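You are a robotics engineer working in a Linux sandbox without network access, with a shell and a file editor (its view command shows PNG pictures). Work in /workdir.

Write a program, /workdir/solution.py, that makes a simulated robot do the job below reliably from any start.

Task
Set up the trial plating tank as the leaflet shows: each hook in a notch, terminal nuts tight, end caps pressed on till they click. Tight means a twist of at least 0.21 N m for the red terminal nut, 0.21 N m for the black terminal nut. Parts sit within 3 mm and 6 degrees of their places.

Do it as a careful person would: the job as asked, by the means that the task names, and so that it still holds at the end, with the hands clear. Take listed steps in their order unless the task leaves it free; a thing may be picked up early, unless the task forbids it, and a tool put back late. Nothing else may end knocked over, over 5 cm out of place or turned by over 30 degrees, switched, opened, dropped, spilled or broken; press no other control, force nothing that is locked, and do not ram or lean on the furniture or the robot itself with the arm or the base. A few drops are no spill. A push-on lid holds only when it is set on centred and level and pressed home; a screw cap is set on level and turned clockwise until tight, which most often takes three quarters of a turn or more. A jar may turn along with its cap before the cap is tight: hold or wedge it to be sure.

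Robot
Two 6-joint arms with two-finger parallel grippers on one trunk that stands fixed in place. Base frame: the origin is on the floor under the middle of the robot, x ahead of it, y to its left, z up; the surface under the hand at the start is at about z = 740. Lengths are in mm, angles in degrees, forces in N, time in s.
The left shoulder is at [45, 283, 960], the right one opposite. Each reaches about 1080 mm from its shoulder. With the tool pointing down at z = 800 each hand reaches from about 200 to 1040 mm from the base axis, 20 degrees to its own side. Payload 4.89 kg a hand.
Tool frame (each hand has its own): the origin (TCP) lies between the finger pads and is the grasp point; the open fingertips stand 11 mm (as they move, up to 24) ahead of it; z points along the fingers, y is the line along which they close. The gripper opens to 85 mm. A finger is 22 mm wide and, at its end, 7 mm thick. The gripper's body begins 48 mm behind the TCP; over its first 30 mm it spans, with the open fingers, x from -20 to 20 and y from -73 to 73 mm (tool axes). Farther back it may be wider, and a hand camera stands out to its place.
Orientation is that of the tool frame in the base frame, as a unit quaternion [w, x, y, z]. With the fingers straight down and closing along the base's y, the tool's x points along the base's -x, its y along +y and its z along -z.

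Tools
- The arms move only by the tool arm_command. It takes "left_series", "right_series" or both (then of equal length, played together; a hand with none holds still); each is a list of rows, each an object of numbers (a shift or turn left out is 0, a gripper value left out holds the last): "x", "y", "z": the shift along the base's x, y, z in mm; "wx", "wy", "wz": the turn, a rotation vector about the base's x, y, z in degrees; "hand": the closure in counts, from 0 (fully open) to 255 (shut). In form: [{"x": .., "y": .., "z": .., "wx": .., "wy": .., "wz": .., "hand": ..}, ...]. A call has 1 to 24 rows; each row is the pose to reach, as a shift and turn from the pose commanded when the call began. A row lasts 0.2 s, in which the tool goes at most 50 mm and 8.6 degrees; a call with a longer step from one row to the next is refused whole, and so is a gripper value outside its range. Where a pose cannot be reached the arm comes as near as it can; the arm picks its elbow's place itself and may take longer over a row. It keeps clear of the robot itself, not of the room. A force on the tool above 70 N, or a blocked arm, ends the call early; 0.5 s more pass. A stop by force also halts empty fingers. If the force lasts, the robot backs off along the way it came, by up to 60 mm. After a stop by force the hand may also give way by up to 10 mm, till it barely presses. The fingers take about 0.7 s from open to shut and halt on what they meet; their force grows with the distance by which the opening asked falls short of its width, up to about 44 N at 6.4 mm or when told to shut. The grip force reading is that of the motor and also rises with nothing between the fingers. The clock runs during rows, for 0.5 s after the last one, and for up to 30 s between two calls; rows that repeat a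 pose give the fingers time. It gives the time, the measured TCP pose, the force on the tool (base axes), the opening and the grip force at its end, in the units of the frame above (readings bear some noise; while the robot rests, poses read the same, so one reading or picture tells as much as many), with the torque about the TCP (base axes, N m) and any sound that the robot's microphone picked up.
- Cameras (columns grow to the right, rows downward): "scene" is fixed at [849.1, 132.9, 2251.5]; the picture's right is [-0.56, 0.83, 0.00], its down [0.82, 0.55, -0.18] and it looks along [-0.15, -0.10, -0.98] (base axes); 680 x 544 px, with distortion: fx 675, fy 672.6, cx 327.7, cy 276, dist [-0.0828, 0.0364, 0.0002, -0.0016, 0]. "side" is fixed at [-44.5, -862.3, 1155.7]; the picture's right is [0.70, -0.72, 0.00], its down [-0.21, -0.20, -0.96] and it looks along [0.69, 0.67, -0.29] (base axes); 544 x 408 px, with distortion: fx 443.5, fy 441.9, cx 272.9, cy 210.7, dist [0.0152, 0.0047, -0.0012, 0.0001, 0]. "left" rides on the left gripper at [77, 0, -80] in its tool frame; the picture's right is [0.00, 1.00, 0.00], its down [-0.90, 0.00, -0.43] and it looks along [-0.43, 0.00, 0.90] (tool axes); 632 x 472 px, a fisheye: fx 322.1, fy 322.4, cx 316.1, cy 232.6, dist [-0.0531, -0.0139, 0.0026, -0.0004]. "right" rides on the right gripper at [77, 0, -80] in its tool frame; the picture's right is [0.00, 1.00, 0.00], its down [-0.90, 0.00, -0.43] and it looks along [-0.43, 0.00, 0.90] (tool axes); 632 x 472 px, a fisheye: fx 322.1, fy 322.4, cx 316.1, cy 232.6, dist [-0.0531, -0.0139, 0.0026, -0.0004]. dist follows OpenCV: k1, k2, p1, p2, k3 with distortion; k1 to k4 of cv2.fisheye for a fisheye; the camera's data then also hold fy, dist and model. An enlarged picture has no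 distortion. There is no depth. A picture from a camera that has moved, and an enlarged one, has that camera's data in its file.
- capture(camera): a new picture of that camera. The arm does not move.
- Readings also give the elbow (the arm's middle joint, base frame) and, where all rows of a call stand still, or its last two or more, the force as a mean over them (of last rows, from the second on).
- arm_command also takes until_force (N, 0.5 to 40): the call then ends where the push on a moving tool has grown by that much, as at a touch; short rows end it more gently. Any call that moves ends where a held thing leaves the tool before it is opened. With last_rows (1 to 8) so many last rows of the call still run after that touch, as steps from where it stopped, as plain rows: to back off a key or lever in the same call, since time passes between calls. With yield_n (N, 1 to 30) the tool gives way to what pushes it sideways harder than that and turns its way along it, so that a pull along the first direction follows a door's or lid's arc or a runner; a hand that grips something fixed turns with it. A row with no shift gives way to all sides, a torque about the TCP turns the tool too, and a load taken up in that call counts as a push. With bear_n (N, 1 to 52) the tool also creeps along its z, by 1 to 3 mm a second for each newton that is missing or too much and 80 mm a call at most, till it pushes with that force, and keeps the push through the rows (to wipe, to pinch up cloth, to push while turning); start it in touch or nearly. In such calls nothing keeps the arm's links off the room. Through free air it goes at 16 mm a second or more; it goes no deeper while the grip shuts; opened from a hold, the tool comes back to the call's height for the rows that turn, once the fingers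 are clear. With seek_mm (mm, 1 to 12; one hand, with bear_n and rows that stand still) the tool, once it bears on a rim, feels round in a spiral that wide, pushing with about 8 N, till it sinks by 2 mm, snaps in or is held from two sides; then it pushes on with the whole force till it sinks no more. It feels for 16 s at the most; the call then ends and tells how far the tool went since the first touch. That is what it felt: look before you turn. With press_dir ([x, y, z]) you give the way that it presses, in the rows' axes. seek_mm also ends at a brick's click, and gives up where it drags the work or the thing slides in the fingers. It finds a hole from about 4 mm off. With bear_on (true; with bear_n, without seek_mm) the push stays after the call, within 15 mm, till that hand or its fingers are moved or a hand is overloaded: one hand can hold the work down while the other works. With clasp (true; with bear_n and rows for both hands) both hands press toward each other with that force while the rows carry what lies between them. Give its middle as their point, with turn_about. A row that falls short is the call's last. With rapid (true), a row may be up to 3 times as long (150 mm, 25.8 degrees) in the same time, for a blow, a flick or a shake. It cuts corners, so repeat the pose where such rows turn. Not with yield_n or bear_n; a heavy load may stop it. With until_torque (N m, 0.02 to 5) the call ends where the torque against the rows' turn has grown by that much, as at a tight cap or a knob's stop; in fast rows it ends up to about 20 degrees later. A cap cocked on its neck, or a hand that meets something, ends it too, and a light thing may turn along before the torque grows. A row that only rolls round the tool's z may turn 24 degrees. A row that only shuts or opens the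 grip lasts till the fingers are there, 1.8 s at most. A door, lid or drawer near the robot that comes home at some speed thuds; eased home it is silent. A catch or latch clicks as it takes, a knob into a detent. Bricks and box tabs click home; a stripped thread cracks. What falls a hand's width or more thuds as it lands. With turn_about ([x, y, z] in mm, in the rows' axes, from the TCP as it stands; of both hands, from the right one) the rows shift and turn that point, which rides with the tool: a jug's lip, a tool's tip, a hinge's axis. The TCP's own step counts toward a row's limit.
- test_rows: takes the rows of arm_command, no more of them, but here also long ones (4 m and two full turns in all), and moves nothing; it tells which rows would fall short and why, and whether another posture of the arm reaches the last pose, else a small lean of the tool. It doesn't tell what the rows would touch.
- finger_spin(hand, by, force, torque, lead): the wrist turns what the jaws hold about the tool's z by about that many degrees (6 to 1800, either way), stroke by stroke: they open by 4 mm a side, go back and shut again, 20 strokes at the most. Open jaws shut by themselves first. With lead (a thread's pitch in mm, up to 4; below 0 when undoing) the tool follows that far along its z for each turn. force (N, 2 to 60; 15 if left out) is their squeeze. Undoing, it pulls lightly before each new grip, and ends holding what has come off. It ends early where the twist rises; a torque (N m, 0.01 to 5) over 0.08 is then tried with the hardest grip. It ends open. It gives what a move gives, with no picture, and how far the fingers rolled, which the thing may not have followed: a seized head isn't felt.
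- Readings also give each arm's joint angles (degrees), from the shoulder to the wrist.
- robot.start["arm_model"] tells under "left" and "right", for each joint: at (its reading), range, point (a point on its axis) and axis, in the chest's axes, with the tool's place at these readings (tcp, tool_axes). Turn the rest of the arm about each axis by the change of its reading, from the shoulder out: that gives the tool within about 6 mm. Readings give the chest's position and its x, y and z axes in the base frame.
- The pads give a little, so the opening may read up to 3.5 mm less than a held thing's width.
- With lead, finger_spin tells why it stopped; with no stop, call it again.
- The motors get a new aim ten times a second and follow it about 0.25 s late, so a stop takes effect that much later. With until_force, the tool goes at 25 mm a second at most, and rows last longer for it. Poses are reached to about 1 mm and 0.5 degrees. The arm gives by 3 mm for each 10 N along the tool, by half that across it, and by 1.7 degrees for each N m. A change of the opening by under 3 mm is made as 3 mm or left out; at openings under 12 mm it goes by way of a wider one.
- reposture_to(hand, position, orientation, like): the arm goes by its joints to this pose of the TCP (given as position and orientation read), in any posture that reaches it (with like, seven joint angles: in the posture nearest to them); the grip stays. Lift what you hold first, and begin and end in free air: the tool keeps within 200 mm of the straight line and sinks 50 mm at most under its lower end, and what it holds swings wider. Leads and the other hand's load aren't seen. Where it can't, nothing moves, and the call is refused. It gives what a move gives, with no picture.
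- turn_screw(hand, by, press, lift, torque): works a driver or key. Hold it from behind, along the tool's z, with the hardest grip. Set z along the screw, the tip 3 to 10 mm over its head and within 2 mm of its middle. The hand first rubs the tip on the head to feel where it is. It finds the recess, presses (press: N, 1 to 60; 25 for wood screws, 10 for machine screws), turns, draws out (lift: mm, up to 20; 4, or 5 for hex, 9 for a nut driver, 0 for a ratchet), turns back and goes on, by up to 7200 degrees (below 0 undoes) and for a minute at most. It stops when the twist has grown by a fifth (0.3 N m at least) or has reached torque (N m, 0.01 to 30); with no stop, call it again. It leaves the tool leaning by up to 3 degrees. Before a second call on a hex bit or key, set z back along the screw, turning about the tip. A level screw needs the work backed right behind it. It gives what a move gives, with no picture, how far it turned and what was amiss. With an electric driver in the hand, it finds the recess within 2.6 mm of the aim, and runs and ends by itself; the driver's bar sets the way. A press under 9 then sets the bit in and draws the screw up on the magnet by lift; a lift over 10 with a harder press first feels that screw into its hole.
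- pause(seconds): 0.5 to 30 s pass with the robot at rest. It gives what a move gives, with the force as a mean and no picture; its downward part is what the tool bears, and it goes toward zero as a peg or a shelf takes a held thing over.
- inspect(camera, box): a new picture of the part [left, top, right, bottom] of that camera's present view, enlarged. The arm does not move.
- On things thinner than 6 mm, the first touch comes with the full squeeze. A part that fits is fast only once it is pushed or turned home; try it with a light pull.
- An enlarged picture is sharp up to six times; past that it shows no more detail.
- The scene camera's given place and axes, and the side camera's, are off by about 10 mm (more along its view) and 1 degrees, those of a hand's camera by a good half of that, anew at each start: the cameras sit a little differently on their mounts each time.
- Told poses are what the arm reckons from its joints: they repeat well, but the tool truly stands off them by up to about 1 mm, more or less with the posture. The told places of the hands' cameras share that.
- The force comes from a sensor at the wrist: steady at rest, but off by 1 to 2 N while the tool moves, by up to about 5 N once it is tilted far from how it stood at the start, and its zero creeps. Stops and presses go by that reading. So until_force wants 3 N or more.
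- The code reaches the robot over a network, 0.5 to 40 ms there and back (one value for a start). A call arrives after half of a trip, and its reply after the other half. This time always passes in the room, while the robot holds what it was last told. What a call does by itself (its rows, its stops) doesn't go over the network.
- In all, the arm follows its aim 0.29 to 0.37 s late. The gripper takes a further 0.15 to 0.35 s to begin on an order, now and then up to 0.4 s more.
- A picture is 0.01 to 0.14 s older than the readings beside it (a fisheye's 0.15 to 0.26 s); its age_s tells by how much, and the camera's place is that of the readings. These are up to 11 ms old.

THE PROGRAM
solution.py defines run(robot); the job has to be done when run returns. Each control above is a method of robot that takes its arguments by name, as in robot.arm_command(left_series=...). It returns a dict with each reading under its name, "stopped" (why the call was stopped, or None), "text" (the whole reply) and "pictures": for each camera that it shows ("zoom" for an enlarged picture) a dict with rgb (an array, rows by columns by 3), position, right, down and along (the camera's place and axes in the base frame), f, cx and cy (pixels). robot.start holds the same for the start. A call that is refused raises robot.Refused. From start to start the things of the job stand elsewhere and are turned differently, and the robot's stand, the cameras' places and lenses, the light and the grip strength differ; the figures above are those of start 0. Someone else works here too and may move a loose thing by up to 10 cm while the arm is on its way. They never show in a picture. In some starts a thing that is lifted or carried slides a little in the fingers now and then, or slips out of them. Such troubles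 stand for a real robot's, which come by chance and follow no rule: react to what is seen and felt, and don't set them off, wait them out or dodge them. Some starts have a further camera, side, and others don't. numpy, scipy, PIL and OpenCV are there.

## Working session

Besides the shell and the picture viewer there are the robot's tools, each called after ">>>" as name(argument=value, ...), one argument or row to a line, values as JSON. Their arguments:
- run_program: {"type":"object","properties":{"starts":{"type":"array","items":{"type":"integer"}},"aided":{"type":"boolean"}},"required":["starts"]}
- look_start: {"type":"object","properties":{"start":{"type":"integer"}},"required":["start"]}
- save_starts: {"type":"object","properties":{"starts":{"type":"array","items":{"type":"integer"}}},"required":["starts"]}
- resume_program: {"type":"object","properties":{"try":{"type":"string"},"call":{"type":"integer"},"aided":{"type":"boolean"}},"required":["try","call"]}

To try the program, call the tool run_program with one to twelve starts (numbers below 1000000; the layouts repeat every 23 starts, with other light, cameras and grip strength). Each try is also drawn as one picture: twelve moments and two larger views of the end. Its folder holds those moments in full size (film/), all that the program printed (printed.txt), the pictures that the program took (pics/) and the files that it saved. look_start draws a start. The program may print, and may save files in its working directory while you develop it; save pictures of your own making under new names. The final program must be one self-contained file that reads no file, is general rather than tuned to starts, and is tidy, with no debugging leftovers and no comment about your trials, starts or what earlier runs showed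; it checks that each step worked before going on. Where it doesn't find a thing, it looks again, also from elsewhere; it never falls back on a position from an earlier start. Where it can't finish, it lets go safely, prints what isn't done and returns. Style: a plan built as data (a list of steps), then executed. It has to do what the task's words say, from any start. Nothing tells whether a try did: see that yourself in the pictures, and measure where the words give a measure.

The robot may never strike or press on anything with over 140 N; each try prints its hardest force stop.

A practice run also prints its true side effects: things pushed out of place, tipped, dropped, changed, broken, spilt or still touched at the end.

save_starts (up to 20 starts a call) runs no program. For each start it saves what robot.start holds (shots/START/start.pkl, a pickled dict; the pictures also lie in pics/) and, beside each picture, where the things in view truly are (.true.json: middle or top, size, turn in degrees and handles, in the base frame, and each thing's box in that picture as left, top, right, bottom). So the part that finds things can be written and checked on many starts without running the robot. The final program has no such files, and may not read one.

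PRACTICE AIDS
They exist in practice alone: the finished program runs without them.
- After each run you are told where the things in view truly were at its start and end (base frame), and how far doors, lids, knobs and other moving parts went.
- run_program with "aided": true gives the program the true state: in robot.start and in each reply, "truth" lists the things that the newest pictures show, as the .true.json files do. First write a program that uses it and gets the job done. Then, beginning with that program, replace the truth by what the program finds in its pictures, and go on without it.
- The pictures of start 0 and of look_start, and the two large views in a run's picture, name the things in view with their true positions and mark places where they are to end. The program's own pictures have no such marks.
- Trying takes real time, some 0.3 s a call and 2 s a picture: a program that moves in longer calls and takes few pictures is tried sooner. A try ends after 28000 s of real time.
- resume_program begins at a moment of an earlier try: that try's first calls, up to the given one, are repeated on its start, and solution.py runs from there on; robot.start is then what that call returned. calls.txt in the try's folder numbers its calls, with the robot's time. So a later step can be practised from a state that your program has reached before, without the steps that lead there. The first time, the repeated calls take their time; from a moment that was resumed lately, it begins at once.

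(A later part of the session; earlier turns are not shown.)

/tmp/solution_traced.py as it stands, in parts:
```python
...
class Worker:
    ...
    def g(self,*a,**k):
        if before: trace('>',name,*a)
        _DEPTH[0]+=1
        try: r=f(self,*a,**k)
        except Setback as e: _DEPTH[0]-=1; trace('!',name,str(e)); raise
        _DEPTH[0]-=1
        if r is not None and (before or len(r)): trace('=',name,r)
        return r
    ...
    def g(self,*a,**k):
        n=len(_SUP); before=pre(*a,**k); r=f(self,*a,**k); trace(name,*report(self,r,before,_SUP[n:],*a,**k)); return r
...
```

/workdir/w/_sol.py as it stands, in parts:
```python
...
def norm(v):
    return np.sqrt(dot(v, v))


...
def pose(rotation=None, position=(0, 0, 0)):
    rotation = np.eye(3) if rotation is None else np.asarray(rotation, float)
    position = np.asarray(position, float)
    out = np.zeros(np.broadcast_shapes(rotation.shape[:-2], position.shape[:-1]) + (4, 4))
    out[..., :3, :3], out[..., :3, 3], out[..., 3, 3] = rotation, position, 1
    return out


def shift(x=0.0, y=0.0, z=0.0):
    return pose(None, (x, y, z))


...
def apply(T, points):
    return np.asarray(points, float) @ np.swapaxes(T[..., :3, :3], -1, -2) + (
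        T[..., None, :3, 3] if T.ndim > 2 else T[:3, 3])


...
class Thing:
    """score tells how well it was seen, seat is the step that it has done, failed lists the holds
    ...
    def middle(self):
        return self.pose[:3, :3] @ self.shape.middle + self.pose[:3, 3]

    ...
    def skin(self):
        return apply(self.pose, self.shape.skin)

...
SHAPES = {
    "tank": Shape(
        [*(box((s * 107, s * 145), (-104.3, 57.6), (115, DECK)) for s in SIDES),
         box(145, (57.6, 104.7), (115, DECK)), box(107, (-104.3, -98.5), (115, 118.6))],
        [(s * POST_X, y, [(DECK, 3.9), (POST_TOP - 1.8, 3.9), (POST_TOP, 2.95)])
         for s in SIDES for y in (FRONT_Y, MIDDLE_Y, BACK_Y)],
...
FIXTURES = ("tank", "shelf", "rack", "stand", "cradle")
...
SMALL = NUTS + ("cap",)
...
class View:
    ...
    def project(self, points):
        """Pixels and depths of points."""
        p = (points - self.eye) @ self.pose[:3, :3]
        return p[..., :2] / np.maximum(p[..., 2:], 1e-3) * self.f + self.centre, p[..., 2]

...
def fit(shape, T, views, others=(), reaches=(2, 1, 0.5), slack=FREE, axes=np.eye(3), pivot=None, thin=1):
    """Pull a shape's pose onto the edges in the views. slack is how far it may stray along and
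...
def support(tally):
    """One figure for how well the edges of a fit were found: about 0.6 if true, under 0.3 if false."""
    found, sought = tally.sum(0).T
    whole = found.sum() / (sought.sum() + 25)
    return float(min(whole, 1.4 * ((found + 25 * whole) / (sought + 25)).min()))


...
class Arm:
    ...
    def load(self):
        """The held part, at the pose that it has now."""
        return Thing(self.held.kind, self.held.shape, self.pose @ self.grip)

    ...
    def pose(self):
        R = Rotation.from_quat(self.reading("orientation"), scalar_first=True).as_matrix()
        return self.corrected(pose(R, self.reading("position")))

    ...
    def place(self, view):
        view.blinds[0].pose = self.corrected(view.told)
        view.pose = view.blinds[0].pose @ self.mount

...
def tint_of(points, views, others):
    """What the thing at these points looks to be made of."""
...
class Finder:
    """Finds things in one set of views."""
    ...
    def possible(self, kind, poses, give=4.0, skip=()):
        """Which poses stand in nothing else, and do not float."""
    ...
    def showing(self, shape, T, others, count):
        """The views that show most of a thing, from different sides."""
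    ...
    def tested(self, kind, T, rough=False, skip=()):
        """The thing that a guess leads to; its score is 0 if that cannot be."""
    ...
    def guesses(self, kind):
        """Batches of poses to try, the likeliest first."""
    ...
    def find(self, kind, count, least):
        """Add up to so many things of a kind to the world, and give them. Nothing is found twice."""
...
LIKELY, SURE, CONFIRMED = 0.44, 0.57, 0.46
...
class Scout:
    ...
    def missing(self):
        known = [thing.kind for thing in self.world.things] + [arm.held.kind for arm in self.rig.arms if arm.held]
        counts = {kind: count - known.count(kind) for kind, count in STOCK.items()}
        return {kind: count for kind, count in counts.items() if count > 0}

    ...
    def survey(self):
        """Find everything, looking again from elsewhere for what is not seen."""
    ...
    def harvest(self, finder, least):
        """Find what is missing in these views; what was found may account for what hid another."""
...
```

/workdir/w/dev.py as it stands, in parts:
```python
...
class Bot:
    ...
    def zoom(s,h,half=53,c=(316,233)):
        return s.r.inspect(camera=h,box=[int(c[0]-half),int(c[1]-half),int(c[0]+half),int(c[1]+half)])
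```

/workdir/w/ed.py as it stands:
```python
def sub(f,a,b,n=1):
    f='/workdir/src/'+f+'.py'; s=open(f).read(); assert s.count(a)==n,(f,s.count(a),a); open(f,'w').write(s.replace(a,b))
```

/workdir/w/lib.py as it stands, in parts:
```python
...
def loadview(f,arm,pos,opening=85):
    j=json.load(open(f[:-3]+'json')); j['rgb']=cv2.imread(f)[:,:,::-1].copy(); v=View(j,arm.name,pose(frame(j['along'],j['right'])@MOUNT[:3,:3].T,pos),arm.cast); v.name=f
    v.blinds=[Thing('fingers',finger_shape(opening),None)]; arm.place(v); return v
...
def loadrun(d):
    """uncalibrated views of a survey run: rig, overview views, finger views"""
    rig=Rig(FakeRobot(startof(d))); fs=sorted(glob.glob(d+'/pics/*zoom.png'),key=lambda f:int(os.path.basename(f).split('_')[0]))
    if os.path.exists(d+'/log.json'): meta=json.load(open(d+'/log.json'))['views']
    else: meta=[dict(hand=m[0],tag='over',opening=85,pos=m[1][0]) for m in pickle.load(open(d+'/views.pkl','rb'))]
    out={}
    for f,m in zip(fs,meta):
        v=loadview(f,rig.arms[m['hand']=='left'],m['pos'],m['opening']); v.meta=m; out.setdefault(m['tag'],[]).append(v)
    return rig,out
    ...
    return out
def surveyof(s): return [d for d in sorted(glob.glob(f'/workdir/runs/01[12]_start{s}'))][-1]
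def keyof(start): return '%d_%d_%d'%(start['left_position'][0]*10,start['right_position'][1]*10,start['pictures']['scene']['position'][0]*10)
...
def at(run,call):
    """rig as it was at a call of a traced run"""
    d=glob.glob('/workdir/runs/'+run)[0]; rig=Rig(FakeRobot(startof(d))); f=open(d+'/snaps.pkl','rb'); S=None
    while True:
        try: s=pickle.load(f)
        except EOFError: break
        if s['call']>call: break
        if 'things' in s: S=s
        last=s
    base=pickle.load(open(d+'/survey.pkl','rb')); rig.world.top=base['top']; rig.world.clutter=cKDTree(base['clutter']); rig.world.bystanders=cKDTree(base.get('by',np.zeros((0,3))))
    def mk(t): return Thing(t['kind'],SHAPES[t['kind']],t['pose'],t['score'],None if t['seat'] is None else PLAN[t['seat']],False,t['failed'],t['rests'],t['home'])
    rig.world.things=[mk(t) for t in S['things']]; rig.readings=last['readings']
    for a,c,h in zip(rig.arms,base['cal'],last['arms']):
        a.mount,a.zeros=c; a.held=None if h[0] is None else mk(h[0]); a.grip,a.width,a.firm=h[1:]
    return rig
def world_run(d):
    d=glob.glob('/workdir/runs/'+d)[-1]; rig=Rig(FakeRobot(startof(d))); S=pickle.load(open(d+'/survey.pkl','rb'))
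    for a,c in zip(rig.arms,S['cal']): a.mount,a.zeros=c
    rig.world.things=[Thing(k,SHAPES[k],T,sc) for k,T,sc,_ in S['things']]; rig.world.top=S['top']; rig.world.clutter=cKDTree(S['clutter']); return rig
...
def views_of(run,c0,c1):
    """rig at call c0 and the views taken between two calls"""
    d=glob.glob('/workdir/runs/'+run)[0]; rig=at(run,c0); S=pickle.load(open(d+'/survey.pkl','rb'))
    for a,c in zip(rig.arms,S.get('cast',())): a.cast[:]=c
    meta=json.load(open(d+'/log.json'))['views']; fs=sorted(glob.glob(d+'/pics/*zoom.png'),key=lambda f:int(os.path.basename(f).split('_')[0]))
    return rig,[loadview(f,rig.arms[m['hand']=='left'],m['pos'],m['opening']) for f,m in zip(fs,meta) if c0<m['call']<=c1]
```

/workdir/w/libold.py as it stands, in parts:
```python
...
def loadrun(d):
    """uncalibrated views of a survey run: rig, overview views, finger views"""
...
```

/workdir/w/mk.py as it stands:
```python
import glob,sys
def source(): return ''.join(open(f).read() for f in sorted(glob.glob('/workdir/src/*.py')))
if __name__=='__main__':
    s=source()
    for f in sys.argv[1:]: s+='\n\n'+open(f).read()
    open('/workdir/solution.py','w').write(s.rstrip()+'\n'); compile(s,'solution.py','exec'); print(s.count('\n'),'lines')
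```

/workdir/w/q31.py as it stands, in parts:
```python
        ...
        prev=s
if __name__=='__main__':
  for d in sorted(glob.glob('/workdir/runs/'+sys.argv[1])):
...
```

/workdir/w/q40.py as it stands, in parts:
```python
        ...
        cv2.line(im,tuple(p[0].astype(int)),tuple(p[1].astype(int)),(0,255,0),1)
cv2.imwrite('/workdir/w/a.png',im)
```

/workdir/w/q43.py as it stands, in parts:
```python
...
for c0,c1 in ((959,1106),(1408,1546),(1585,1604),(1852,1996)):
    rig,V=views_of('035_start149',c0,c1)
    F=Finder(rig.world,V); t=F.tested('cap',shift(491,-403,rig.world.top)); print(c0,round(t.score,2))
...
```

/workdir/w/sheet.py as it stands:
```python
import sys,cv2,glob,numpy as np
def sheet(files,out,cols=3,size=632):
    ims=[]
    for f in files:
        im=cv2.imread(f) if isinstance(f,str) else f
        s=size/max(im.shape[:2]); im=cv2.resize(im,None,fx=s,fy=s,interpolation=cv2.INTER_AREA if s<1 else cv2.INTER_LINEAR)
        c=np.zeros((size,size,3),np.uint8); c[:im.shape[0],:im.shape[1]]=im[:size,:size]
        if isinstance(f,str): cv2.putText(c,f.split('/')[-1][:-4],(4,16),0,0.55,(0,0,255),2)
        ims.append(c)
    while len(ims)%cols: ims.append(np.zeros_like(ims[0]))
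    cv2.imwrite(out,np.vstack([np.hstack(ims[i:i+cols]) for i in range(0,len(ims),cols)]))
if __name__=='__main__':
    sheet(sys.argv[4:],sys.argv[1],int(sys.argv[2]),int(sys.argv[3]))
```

```bash
cd /workdir/w; export OMP_NUM_THREADS=1 OPENBLAS_NUM_THREADS=1; cat > e51.py <<'E'
from ed import sub
sub('20_fit','''    def lab(self):
''','''    def glares(self, points):
        """At which points the picture is burnt out."""
        columns, rows = np.clip(self.project(points)[0], 0, self.size - 1).round().astype(int).T
        return self.rgb[rows, columns, 1] > 249

    def lab(self):
''')
sub('20_fit','''    found and of edge looked for."""''','''    found and of edge looked for; less is looked for in glare."""''')
sub('20_fit','''        tally[i] = [(worth[end].sum() * thin, end.sum() * thin) for end in (~upper, upper)]''',
'''        sought = np.where(views[i].glares(apply(T, edges[i][0])), np.maximum(worth, 0.4), 1)
        tally[i] = [(worth[end].sum() * thin, sought[end].sum() * thin) for end in (~upper, upper)]''')
E
python3 e51.py; python3 lib.py; cat > q44.py <<'E'
from lib import *
def survey_views(run):
    rig=at(run,130); d=glob.glob('/workdir/runs/'+run)[0]; S=pickle.load(open(d+'/survey.pkl','rb'))
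    for a,c in zip(rig.arms,S['cast']): a.cast[:]=c
    meta=json.load(open(d+'/log.json'))['views']; fs=sorted(glob.glob(d+'/pics/*zoom.png'),key=lambda f:int(os.path.basename(f).split('_')[0]))
    return rig,[loadview(f,rig.arms[m['hand']=='left'],m['pos'],m['opening']) for f,m in zip(fs,meta) if m['tag']=='over'][:42]
if __name__=='__main__':
  rig,V=survey_views('035_start149'); rig.world.things=world_run('035_start149').world.things
  F=Finder(rig.world,V); print([(t.middle.round(),round(t.score,2)) for t in F.find('cap',3,0.3)])
  for c0,c1 in ((959,1106),(1408,1546),(1585,1604),(1852,1996)):
    rig,V=views_of('035_start149',c0,c1)
    F=Finder(rig.world,V); print([(t.middle.round(),round(t.score,2)) for t in F.find('cap',3,0.3)])
E
time python3 q44.py
```

```text
[(array([735., 470., 750.]), 0.31)]
[(array([735., 470., 750.]), 0.31), (array([617., 471., 752.]), 0.34), (array([ 491., -403.,  749.]), 0.51)]
[(array([618., 469., 751.]), 0.32), (array([735., 471., 750.]), 0.31), (array([ 329., -779.,  783.]), 0.31)]
[(array([ 491., -403.,  749.]), 0.55)]
[(array([ 491., -403.,  748.]), 0.49), (array([ 586., -724.,  775.]), 0.36), (array([ 591., -711.,  782.]), 0.32)]
real	0m47.038s
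user	0m46.238s
sys	0m1.070s
```

```bash
cd /workdir/w; export OMP_NUM_THREADS=1 OPENBLAS_NUM_THREADS=1; cat > q45.py <<'E'
from q44 import *
rig,V=survey_views('035_start149'); rig.world.things=world_run('035_start149').world.things
F=Finder(rig.world,V); S=SHAPES['cap']
T=shift(491,-403,rig.world.top)
for rough in (True,False):
    vs=F.showing(S,T,rig.world.things,4 if rough else 12)
    T2,tl=fit(S,T,vs,rig.world.things,(3, 1.5, 0.8) if rough else (2, 1.2, 0.7, 0.5))
    print(len(vs),T2[:3,2:].T,support(tl),F.possible('cap',T2[None],2.5),tint_of(apply(T2,S.cores),vs,rig.world.things), F.tested('cap',T,rough).score)
print([(t.kind,t.middle.round()) for t in rig.world.things if norm(t.middle-T[:3,3])<150])
sheet([v.name for v in vs],'/workdir/w/a.png',3,420)
rig,V=views_of('035_start149',1408,1546)
F=Finder(rig.world,V); print([(t.middle.round(),round(t.score,2)) for t in F.find('cap',1,LIKELY)])
E
python3 q45.py
```

```text
4 [[  -0.02   -0.      1.  ]
 [ 491.35 -402.69  738.09]] 0.4534250283826668 [False] pale 0.0
12 [[  -0.      0.      1.  ]
 [ 491.2  -402.87  738.4 ]] 0.482356119828077 [False] pale 0.0
[('anode', array([ 526., -265.,  745.])), ('red nut', array([ 533., -475.,  750.]))]
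[]
```

```bash
cd /workdir/w; export OMP_NUM_THREADS=1 OPENBLAS_NUM_THREADS=1; grep -n "def gaps" -A22 ../src/30_world.py; cat > q45.py <<'E'
from q44 import *
rig,V=views_of('035_start149',1408,1546)
F=Finder(rig.world,V); S=SHAPES['cap']; print(rig.world.top)
for b,batch in enumerate(F.guesses('cap')):
    for T in batch:
        if norm(T[:2,3]-(491,-403))<15:
            t=F.tested('cap',T,True); t2=F.tested('cap',t.pose); print(b,len(batch),T[:3,2:].T.ravel(),t.pose[:3,2:].T.ravel(),round(t.score,2),F.possible('cap',t.pose[None],2.5),t2.pose[:3,3],round(t2.score,2))
E
python3 q45.py
```

```text
82:    def gaps(self, centres, radii, skip=(), far=30.0, bench=True, clutter=True):
83-        """Distance (far at most) from each ball to the nearest obstacle."""
84-        points = centres.reshape(-1, 3).astype(np.float32)
85-        sizes = np.broadcast_to(radii, centres.shape[:-1]).ravel().astype(np.float32)
86-        gap = np.minimum(points[:, 2] - self.top - sizes, far) if bench else np.full(len(points), float(far))
87-        if not len(points):
88-            return gap.reshape(centres.shape[:-1])
89-        low, high = (points - sizes[:, None]).min(0) - far, (points + sizes[:, None]).max(0) + far
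90-        for thing in self.without(*skip):
91-            half = np.abs(thing.pose[:3, :3]) @ (thing.shape.bounds[1] - thing.shape.middle)
92-            middle = thing.middle
93-            if (middle - half > high).any() or (middle + half < low).any():
94-                continue
95-            near = np.nonzero(np.abs(points[:, 2] - middle[2]) < half[2] + sizes + far)[0]
96-            near = near[(np.abs(points[near, :2] - middle[:2]) < half[:2] + sizes[near, None] + far).all(1)]
97-            if len(near):
98-                gap[near] = np.minimum(gap[near], thing.distance(points[near]) - sizes[near])
99-        if clutter and self.clutter is not None:
100-            distance = self.clutter.query(points, distance_upper_bound=far + sizes.max())[0]
101-            gap = np.minimum(gap, distance - sizes)
102-        return gap.reshape(centres.shape[:-1])
103-
104-    def clearance(self, centres, radii, skip=(), far=30.0, **options):
739.7377946575826
2 57 [   0.      0.      1.    491.3  -402.84  739.74] [  -0.     -0.02    1.    491.22 -402.65  738.46] 0.0 [False] [ 490.93 -402.58  739.75] 0.49
```

```bash
cd /workdir/w; export OMP_NUM_THREADS=1 OPENBLAS_NUM_THREADS=1; cat > e52.py <<'E'
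from ed import sub
sub('55_detect','''        result = (lowest > -give) & (lowest < 150)
''','''        result = (lowest > -give) & (lowest < 150)
        if kind in SMALL:
            skin[..., 2] = np.maximum(skin[..., 2], self.world.top)
''')
E
python3 e52.py; python3 lib.py; ls libold.py _solold.py 2>&1; head -8 libold.py; cat mk.py
```

```text
ls: cannot access '_solold.py': No such file or directory
libold.py
import glob,json,pickle,sys,time,os,types
sys.path.insert(0,'/workdir/w')
import mk
open('/workdir/w/_old.py','w').write('\n'.join(open(f).read() for f in sorted(glob.glob('/workdir/src_ctx14/*.py'))))
from _old import *
import _old as sol
from sheet import sheet
np.set_printoptions(precision=2,suppress=True,linewidth=170)
import glob,sys
def source(): return ''.join(open(f).read() for f in sorted(glob.glob('/workdir/src/*.py')))
if __name__=='__main__':
    s=source()
    for f in sys.argv[1:]: s+='\n\n'+open(f).read()
    open('/workdir/solution.py','w').write(s.rstrip()+'\n'); compile(s,'solution.py','exec'); print(s.count('\n'),'lines')
```

```bash
cd /workdir/w; export OMP_NUM_THREADS=1 OPENBLAS_NUM_THREADS=1; sed -i 's/src_ctx14/src_ctx15/' libold.py; cat > q46.py <<'E'
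import sys
exec('from %s import *'%sys.argv[1])
for run in sys.argv[2:]:
    d=glob.glob('/workdir/runs/'+run)[0]
    rig,V=loadrun(d); views=V['over'][:42]
    S=pickle.load(open(d+'/survey.pkl','rb'))
    for a,c,k in zip(rig.arms,S['cal'],S['cast']): a.mount,a.zeros=c; a.cast[:]=k
    for v in views: rig.arms[v.hand=='left'].place(v)
    good=[Thing(k,SHAPES[k],T,s) for k,T,s,_ in S['things']]
    rig.world.things=[t for t in good if t.kind in FIXTURES[:-1]+('leaflet',)]; rig.world.top=S['top']
    sc=Scout(rig); f=Finder(rig.world,views); found=sc.harvest(f,LIKELY)
    false=[(t.kind,t.middle.round().tolist(),round(t.score,2)) for t in found if not any(g.kind==t.kind and norm(g.middle-t.middle)<8 for g in good)]
    print(run,'missing',sc.missing(),'false',false,'mean',np.mean([t.score for t in found]).round(3),flush=True)
E
R=$(cd ../runs; ls -d 035_*); (python3 q46.py libold $R > /tmp/old.txt 2>&1 &) ; sleep 2; time python3 q46.py lib $R > /tmp/new.txt 2>&1; sleep 10; paste -d'\n' /tmp/old.txt /tmp/new.txt
```

```text
035_start134 missing {'cradle': 1} false [] mean 0.576
035_start134 missing {'cradle': 1} false [] mean 0.576
035_start135 missing {'cradle': 1, 'cap': 1} false [] mean 0.585
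035_start135 missing {'cradle': 1, 'cap': 1} false [] mean 0.586
035_start136 missing {'cradle': 1} false [] mean 0.575
035_start136 missing {'cradle': 1} false [] mean 0.581
035_start137 missing {'cradle': 1} false [] mean 0.604
035_start137 missing {'cradle': 1} false [] mean 0.607
035_start138 missing {'cradle': 1} false [] mean 0.602
035_start138 missing {'cradle': 1} false [] mean 0.602
035_start139 missing {'cradle': 1, 'anode': 1} false [] mean 0.581
035_start139 missing {'cradle': 1, 'anode': 1} false [] mean 0.581
035_start140 missing {'cradle': 1} false [] mean 0.637
035_start140 missing {'cradle': 1} false [] mean 0.637
035_start141 missing {'cradle': 1} false [] mean 0.558
035_start141 missing {'cradle': 1} false [] mean 0.558
035_start142 missing {'cradle': 1} false [] mean 0.619
035_start142 missing {'cradle': 1} false [] mean 0.62
035_start145 missing {'cradle': 1} false [] mean 0.58
035_start145 missing {'cradle': 1} false [] mean 0.58
035_start149 missing {'cradle': 1, 'cap': 1} false [] mean 0.552
035_start149 missing {'cradle': 1} false [('cap', [491.0, -403.0, 748.0], 0.48)] mean 0.556

035_start179 missing {'cradle': 1, 'red nut': 1} false [] mean 0.608
real	8m46.933s
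user	8m39.360s
sys	0m2.384s
```

```bash
cd /workdir; export OMP_NUM_THREADS=1 OPENBLAS_NUM_THREADS=1; tail -1 /tmp/old.txt; python3 w/mk.py; python3 w/lint.py; cp solution.py solution_ctx16.py; grep -n -i -E "\bstart [0-9]|trial|debug|pickle|open\(|imwrite|TODO|print\(" solution.py; cat src/00_head.py | head -60; cat src/90_job.py
```

```text
035_start179 missing {'cradle': 1, 'red nut': 1} false [] mean 0.608
3134 lines
unused []
hand_over unused {'_step'}
put_down unused {'_step'}
1:"""Set up the trial plating tank as its leaflet shows.
1013:    def reopen(self, opening):
2790:            arm.reopen(WIDE_OPEN)
2812:        move.arm.reopen(move.width + move.gape)
2928:        taker.reopen(move.width + GAPE)
3131:        print(f"Stopped early: {trouble}.")
3134:    print(f"Not done: {', '.join(left)}." if left else "The tank is set up.")
"""Set up the trial plating tank as its leaflet shows.

The hand cameras calibrate themselves on a survey of the bench. Edges seen from several sides are
raised to 3-D lines, and models of the parts and fixtures are fitted to them. The list of steps at
the end of this file, PLAN, then takes each part to its seat: look, choose a grip that suits both
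ends (by way of the bench or the other hand where none does), carry, seat by feel, and look again
to check. A part that has been moved or has slipped out of the fingers is looked for and fetched.

Lengths are in mm, angles in degrees, forces in N. A pose is a 4 x 4 matrix in the base frame.
"""
import itertools
from contextlib import contextmanager, suppress
from dataclasses import dataclass, field, replace
from functools import cache, cached_property

import cv2
import numpy as np
from scipy.sparse.csgraph import connected_components, dijkstra
from scipy.spatial import cKDTree
from scipy.spatial.distance import cdist
from scipy.spatial.transform import Rotation

HANDS = ("right", "left")
EX, EY, EZ = np.eye(3)


class Setback(Exception):
    """A move or a check did not work out; the step may be tried again."""


class Impasse(Exception):
    """The job cannot be carried further."""


# ---------------------------------------------------------------------------------------------
# Poses
# ---------------------------------------------------------------------------------------------

def dot(a, b):
    return np.einsum("...i,...i", a, b)


def cross(a, b):
    a, b = np.asarray(a), np.asarray(b)
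    return a[..., [1, 2, 0]] * b[..., [2, 0, 1]] - a[..., [2, 0, 1]] * b[..., [1, 2, 0]]


def norm(v):
    return np.sqrt(dot(v, v))


def unit(v):
    v = np.asarray(v, float)
    return v / np.maximum(norm(v), 1e-12)[..., None]


def pose(rotation=None, position=(0, 0, 0)):
    rotation = np.eye(3) if rotation is None else np.asarray(rotation, float)
    position = np.asarray(position, float)
    out = np.zeros(np.broadcast_shapes(rotation.shape[:-2], position.shape[:-1]) + (4, 4))
# ---------------------------------------------------------------------------------------------
# The job, in the leaflet's order
# ---------------------------------------------------------------------------------------------

ON_BAR, IN_NOTCH = DECK + BAR_END, DECK + 10.7
CLEAR = Step("parts that lie too near the tank moved into the open while it is empty")
TIDY = Step("whatever was slid aside back in its place")
PLAN = [
    CLEAR,
    TIDY,
    Step("heater in its hole", "heater", (-70, HOLE_Y, DECK)),
    Step("thermometer in its hole", "thermometer", (0, HOLE_Y, DECK)),
    Step("air pipe in its hole", "air pipe", (70, HOLE_Y, DECK)),
    Step("front anode bar", "anode bar", (0, FRONT_Y, DECK)),
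    Step("cathode bar", "cathode bar", (0, MIDDLE_Y, DECK)),
    Step("back anode bar", "anode bar", (0, BACK_Y, DECK)),
    Step("front red nut", "red nut", (POST_X, FRONT_Y, ON_BAR)),
    Step("black nut", "black nut", (-POST_X, MIDDLE_Y, ON_BAR)),
    Step("back red nut", "red nut", (POST_X, BACK_Y, ON_BAR)),
    Step("front end cap", "cap", (-POST_X, FRONT_Y, ON_BAR)),
    Step("middle end cap", "cap", (POST_X, MIDDLE_Y, ON_BAR)),
    Step("back end cap", "cap", (-POST_X, BACK_Y, ON_BAR)),
    *(Step(f"panel at {x} mm", "panel", (x, MIDDLE_Y, IN_NOTCH)) for x in (-60, 0, 60)),
    *(Step(f"{name} anode at {x} mm", "anode", (x, y, IN_NOTCH))
      for name, y in (("front", FRONT_Y), ("back", BACK_Y)) for x in (-40, 40)),
    TIDY,
]


def run(robot):
    rig = Rig(robot)
    scout = Scout(rig)
    worker = Worker(rig, scout)
    try:
        scout.survey()
        for _ in range(3):
            for step in PLAN:
                worker.do(step)
            worker.inspector.review()
            scout.mind_rack()
            if all(map(worker.done, PLAN)):
                break
    except (Setback, Impasse) as trouble:
        print(f"Stopped early: {trouble}.")
    worker.wind_up()
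    left = [step.label for step in PLAN[2:] if not worker.done(step)]
    print(f"Not done: {', '.join(left)}." if left else "The tank is set up.")
```

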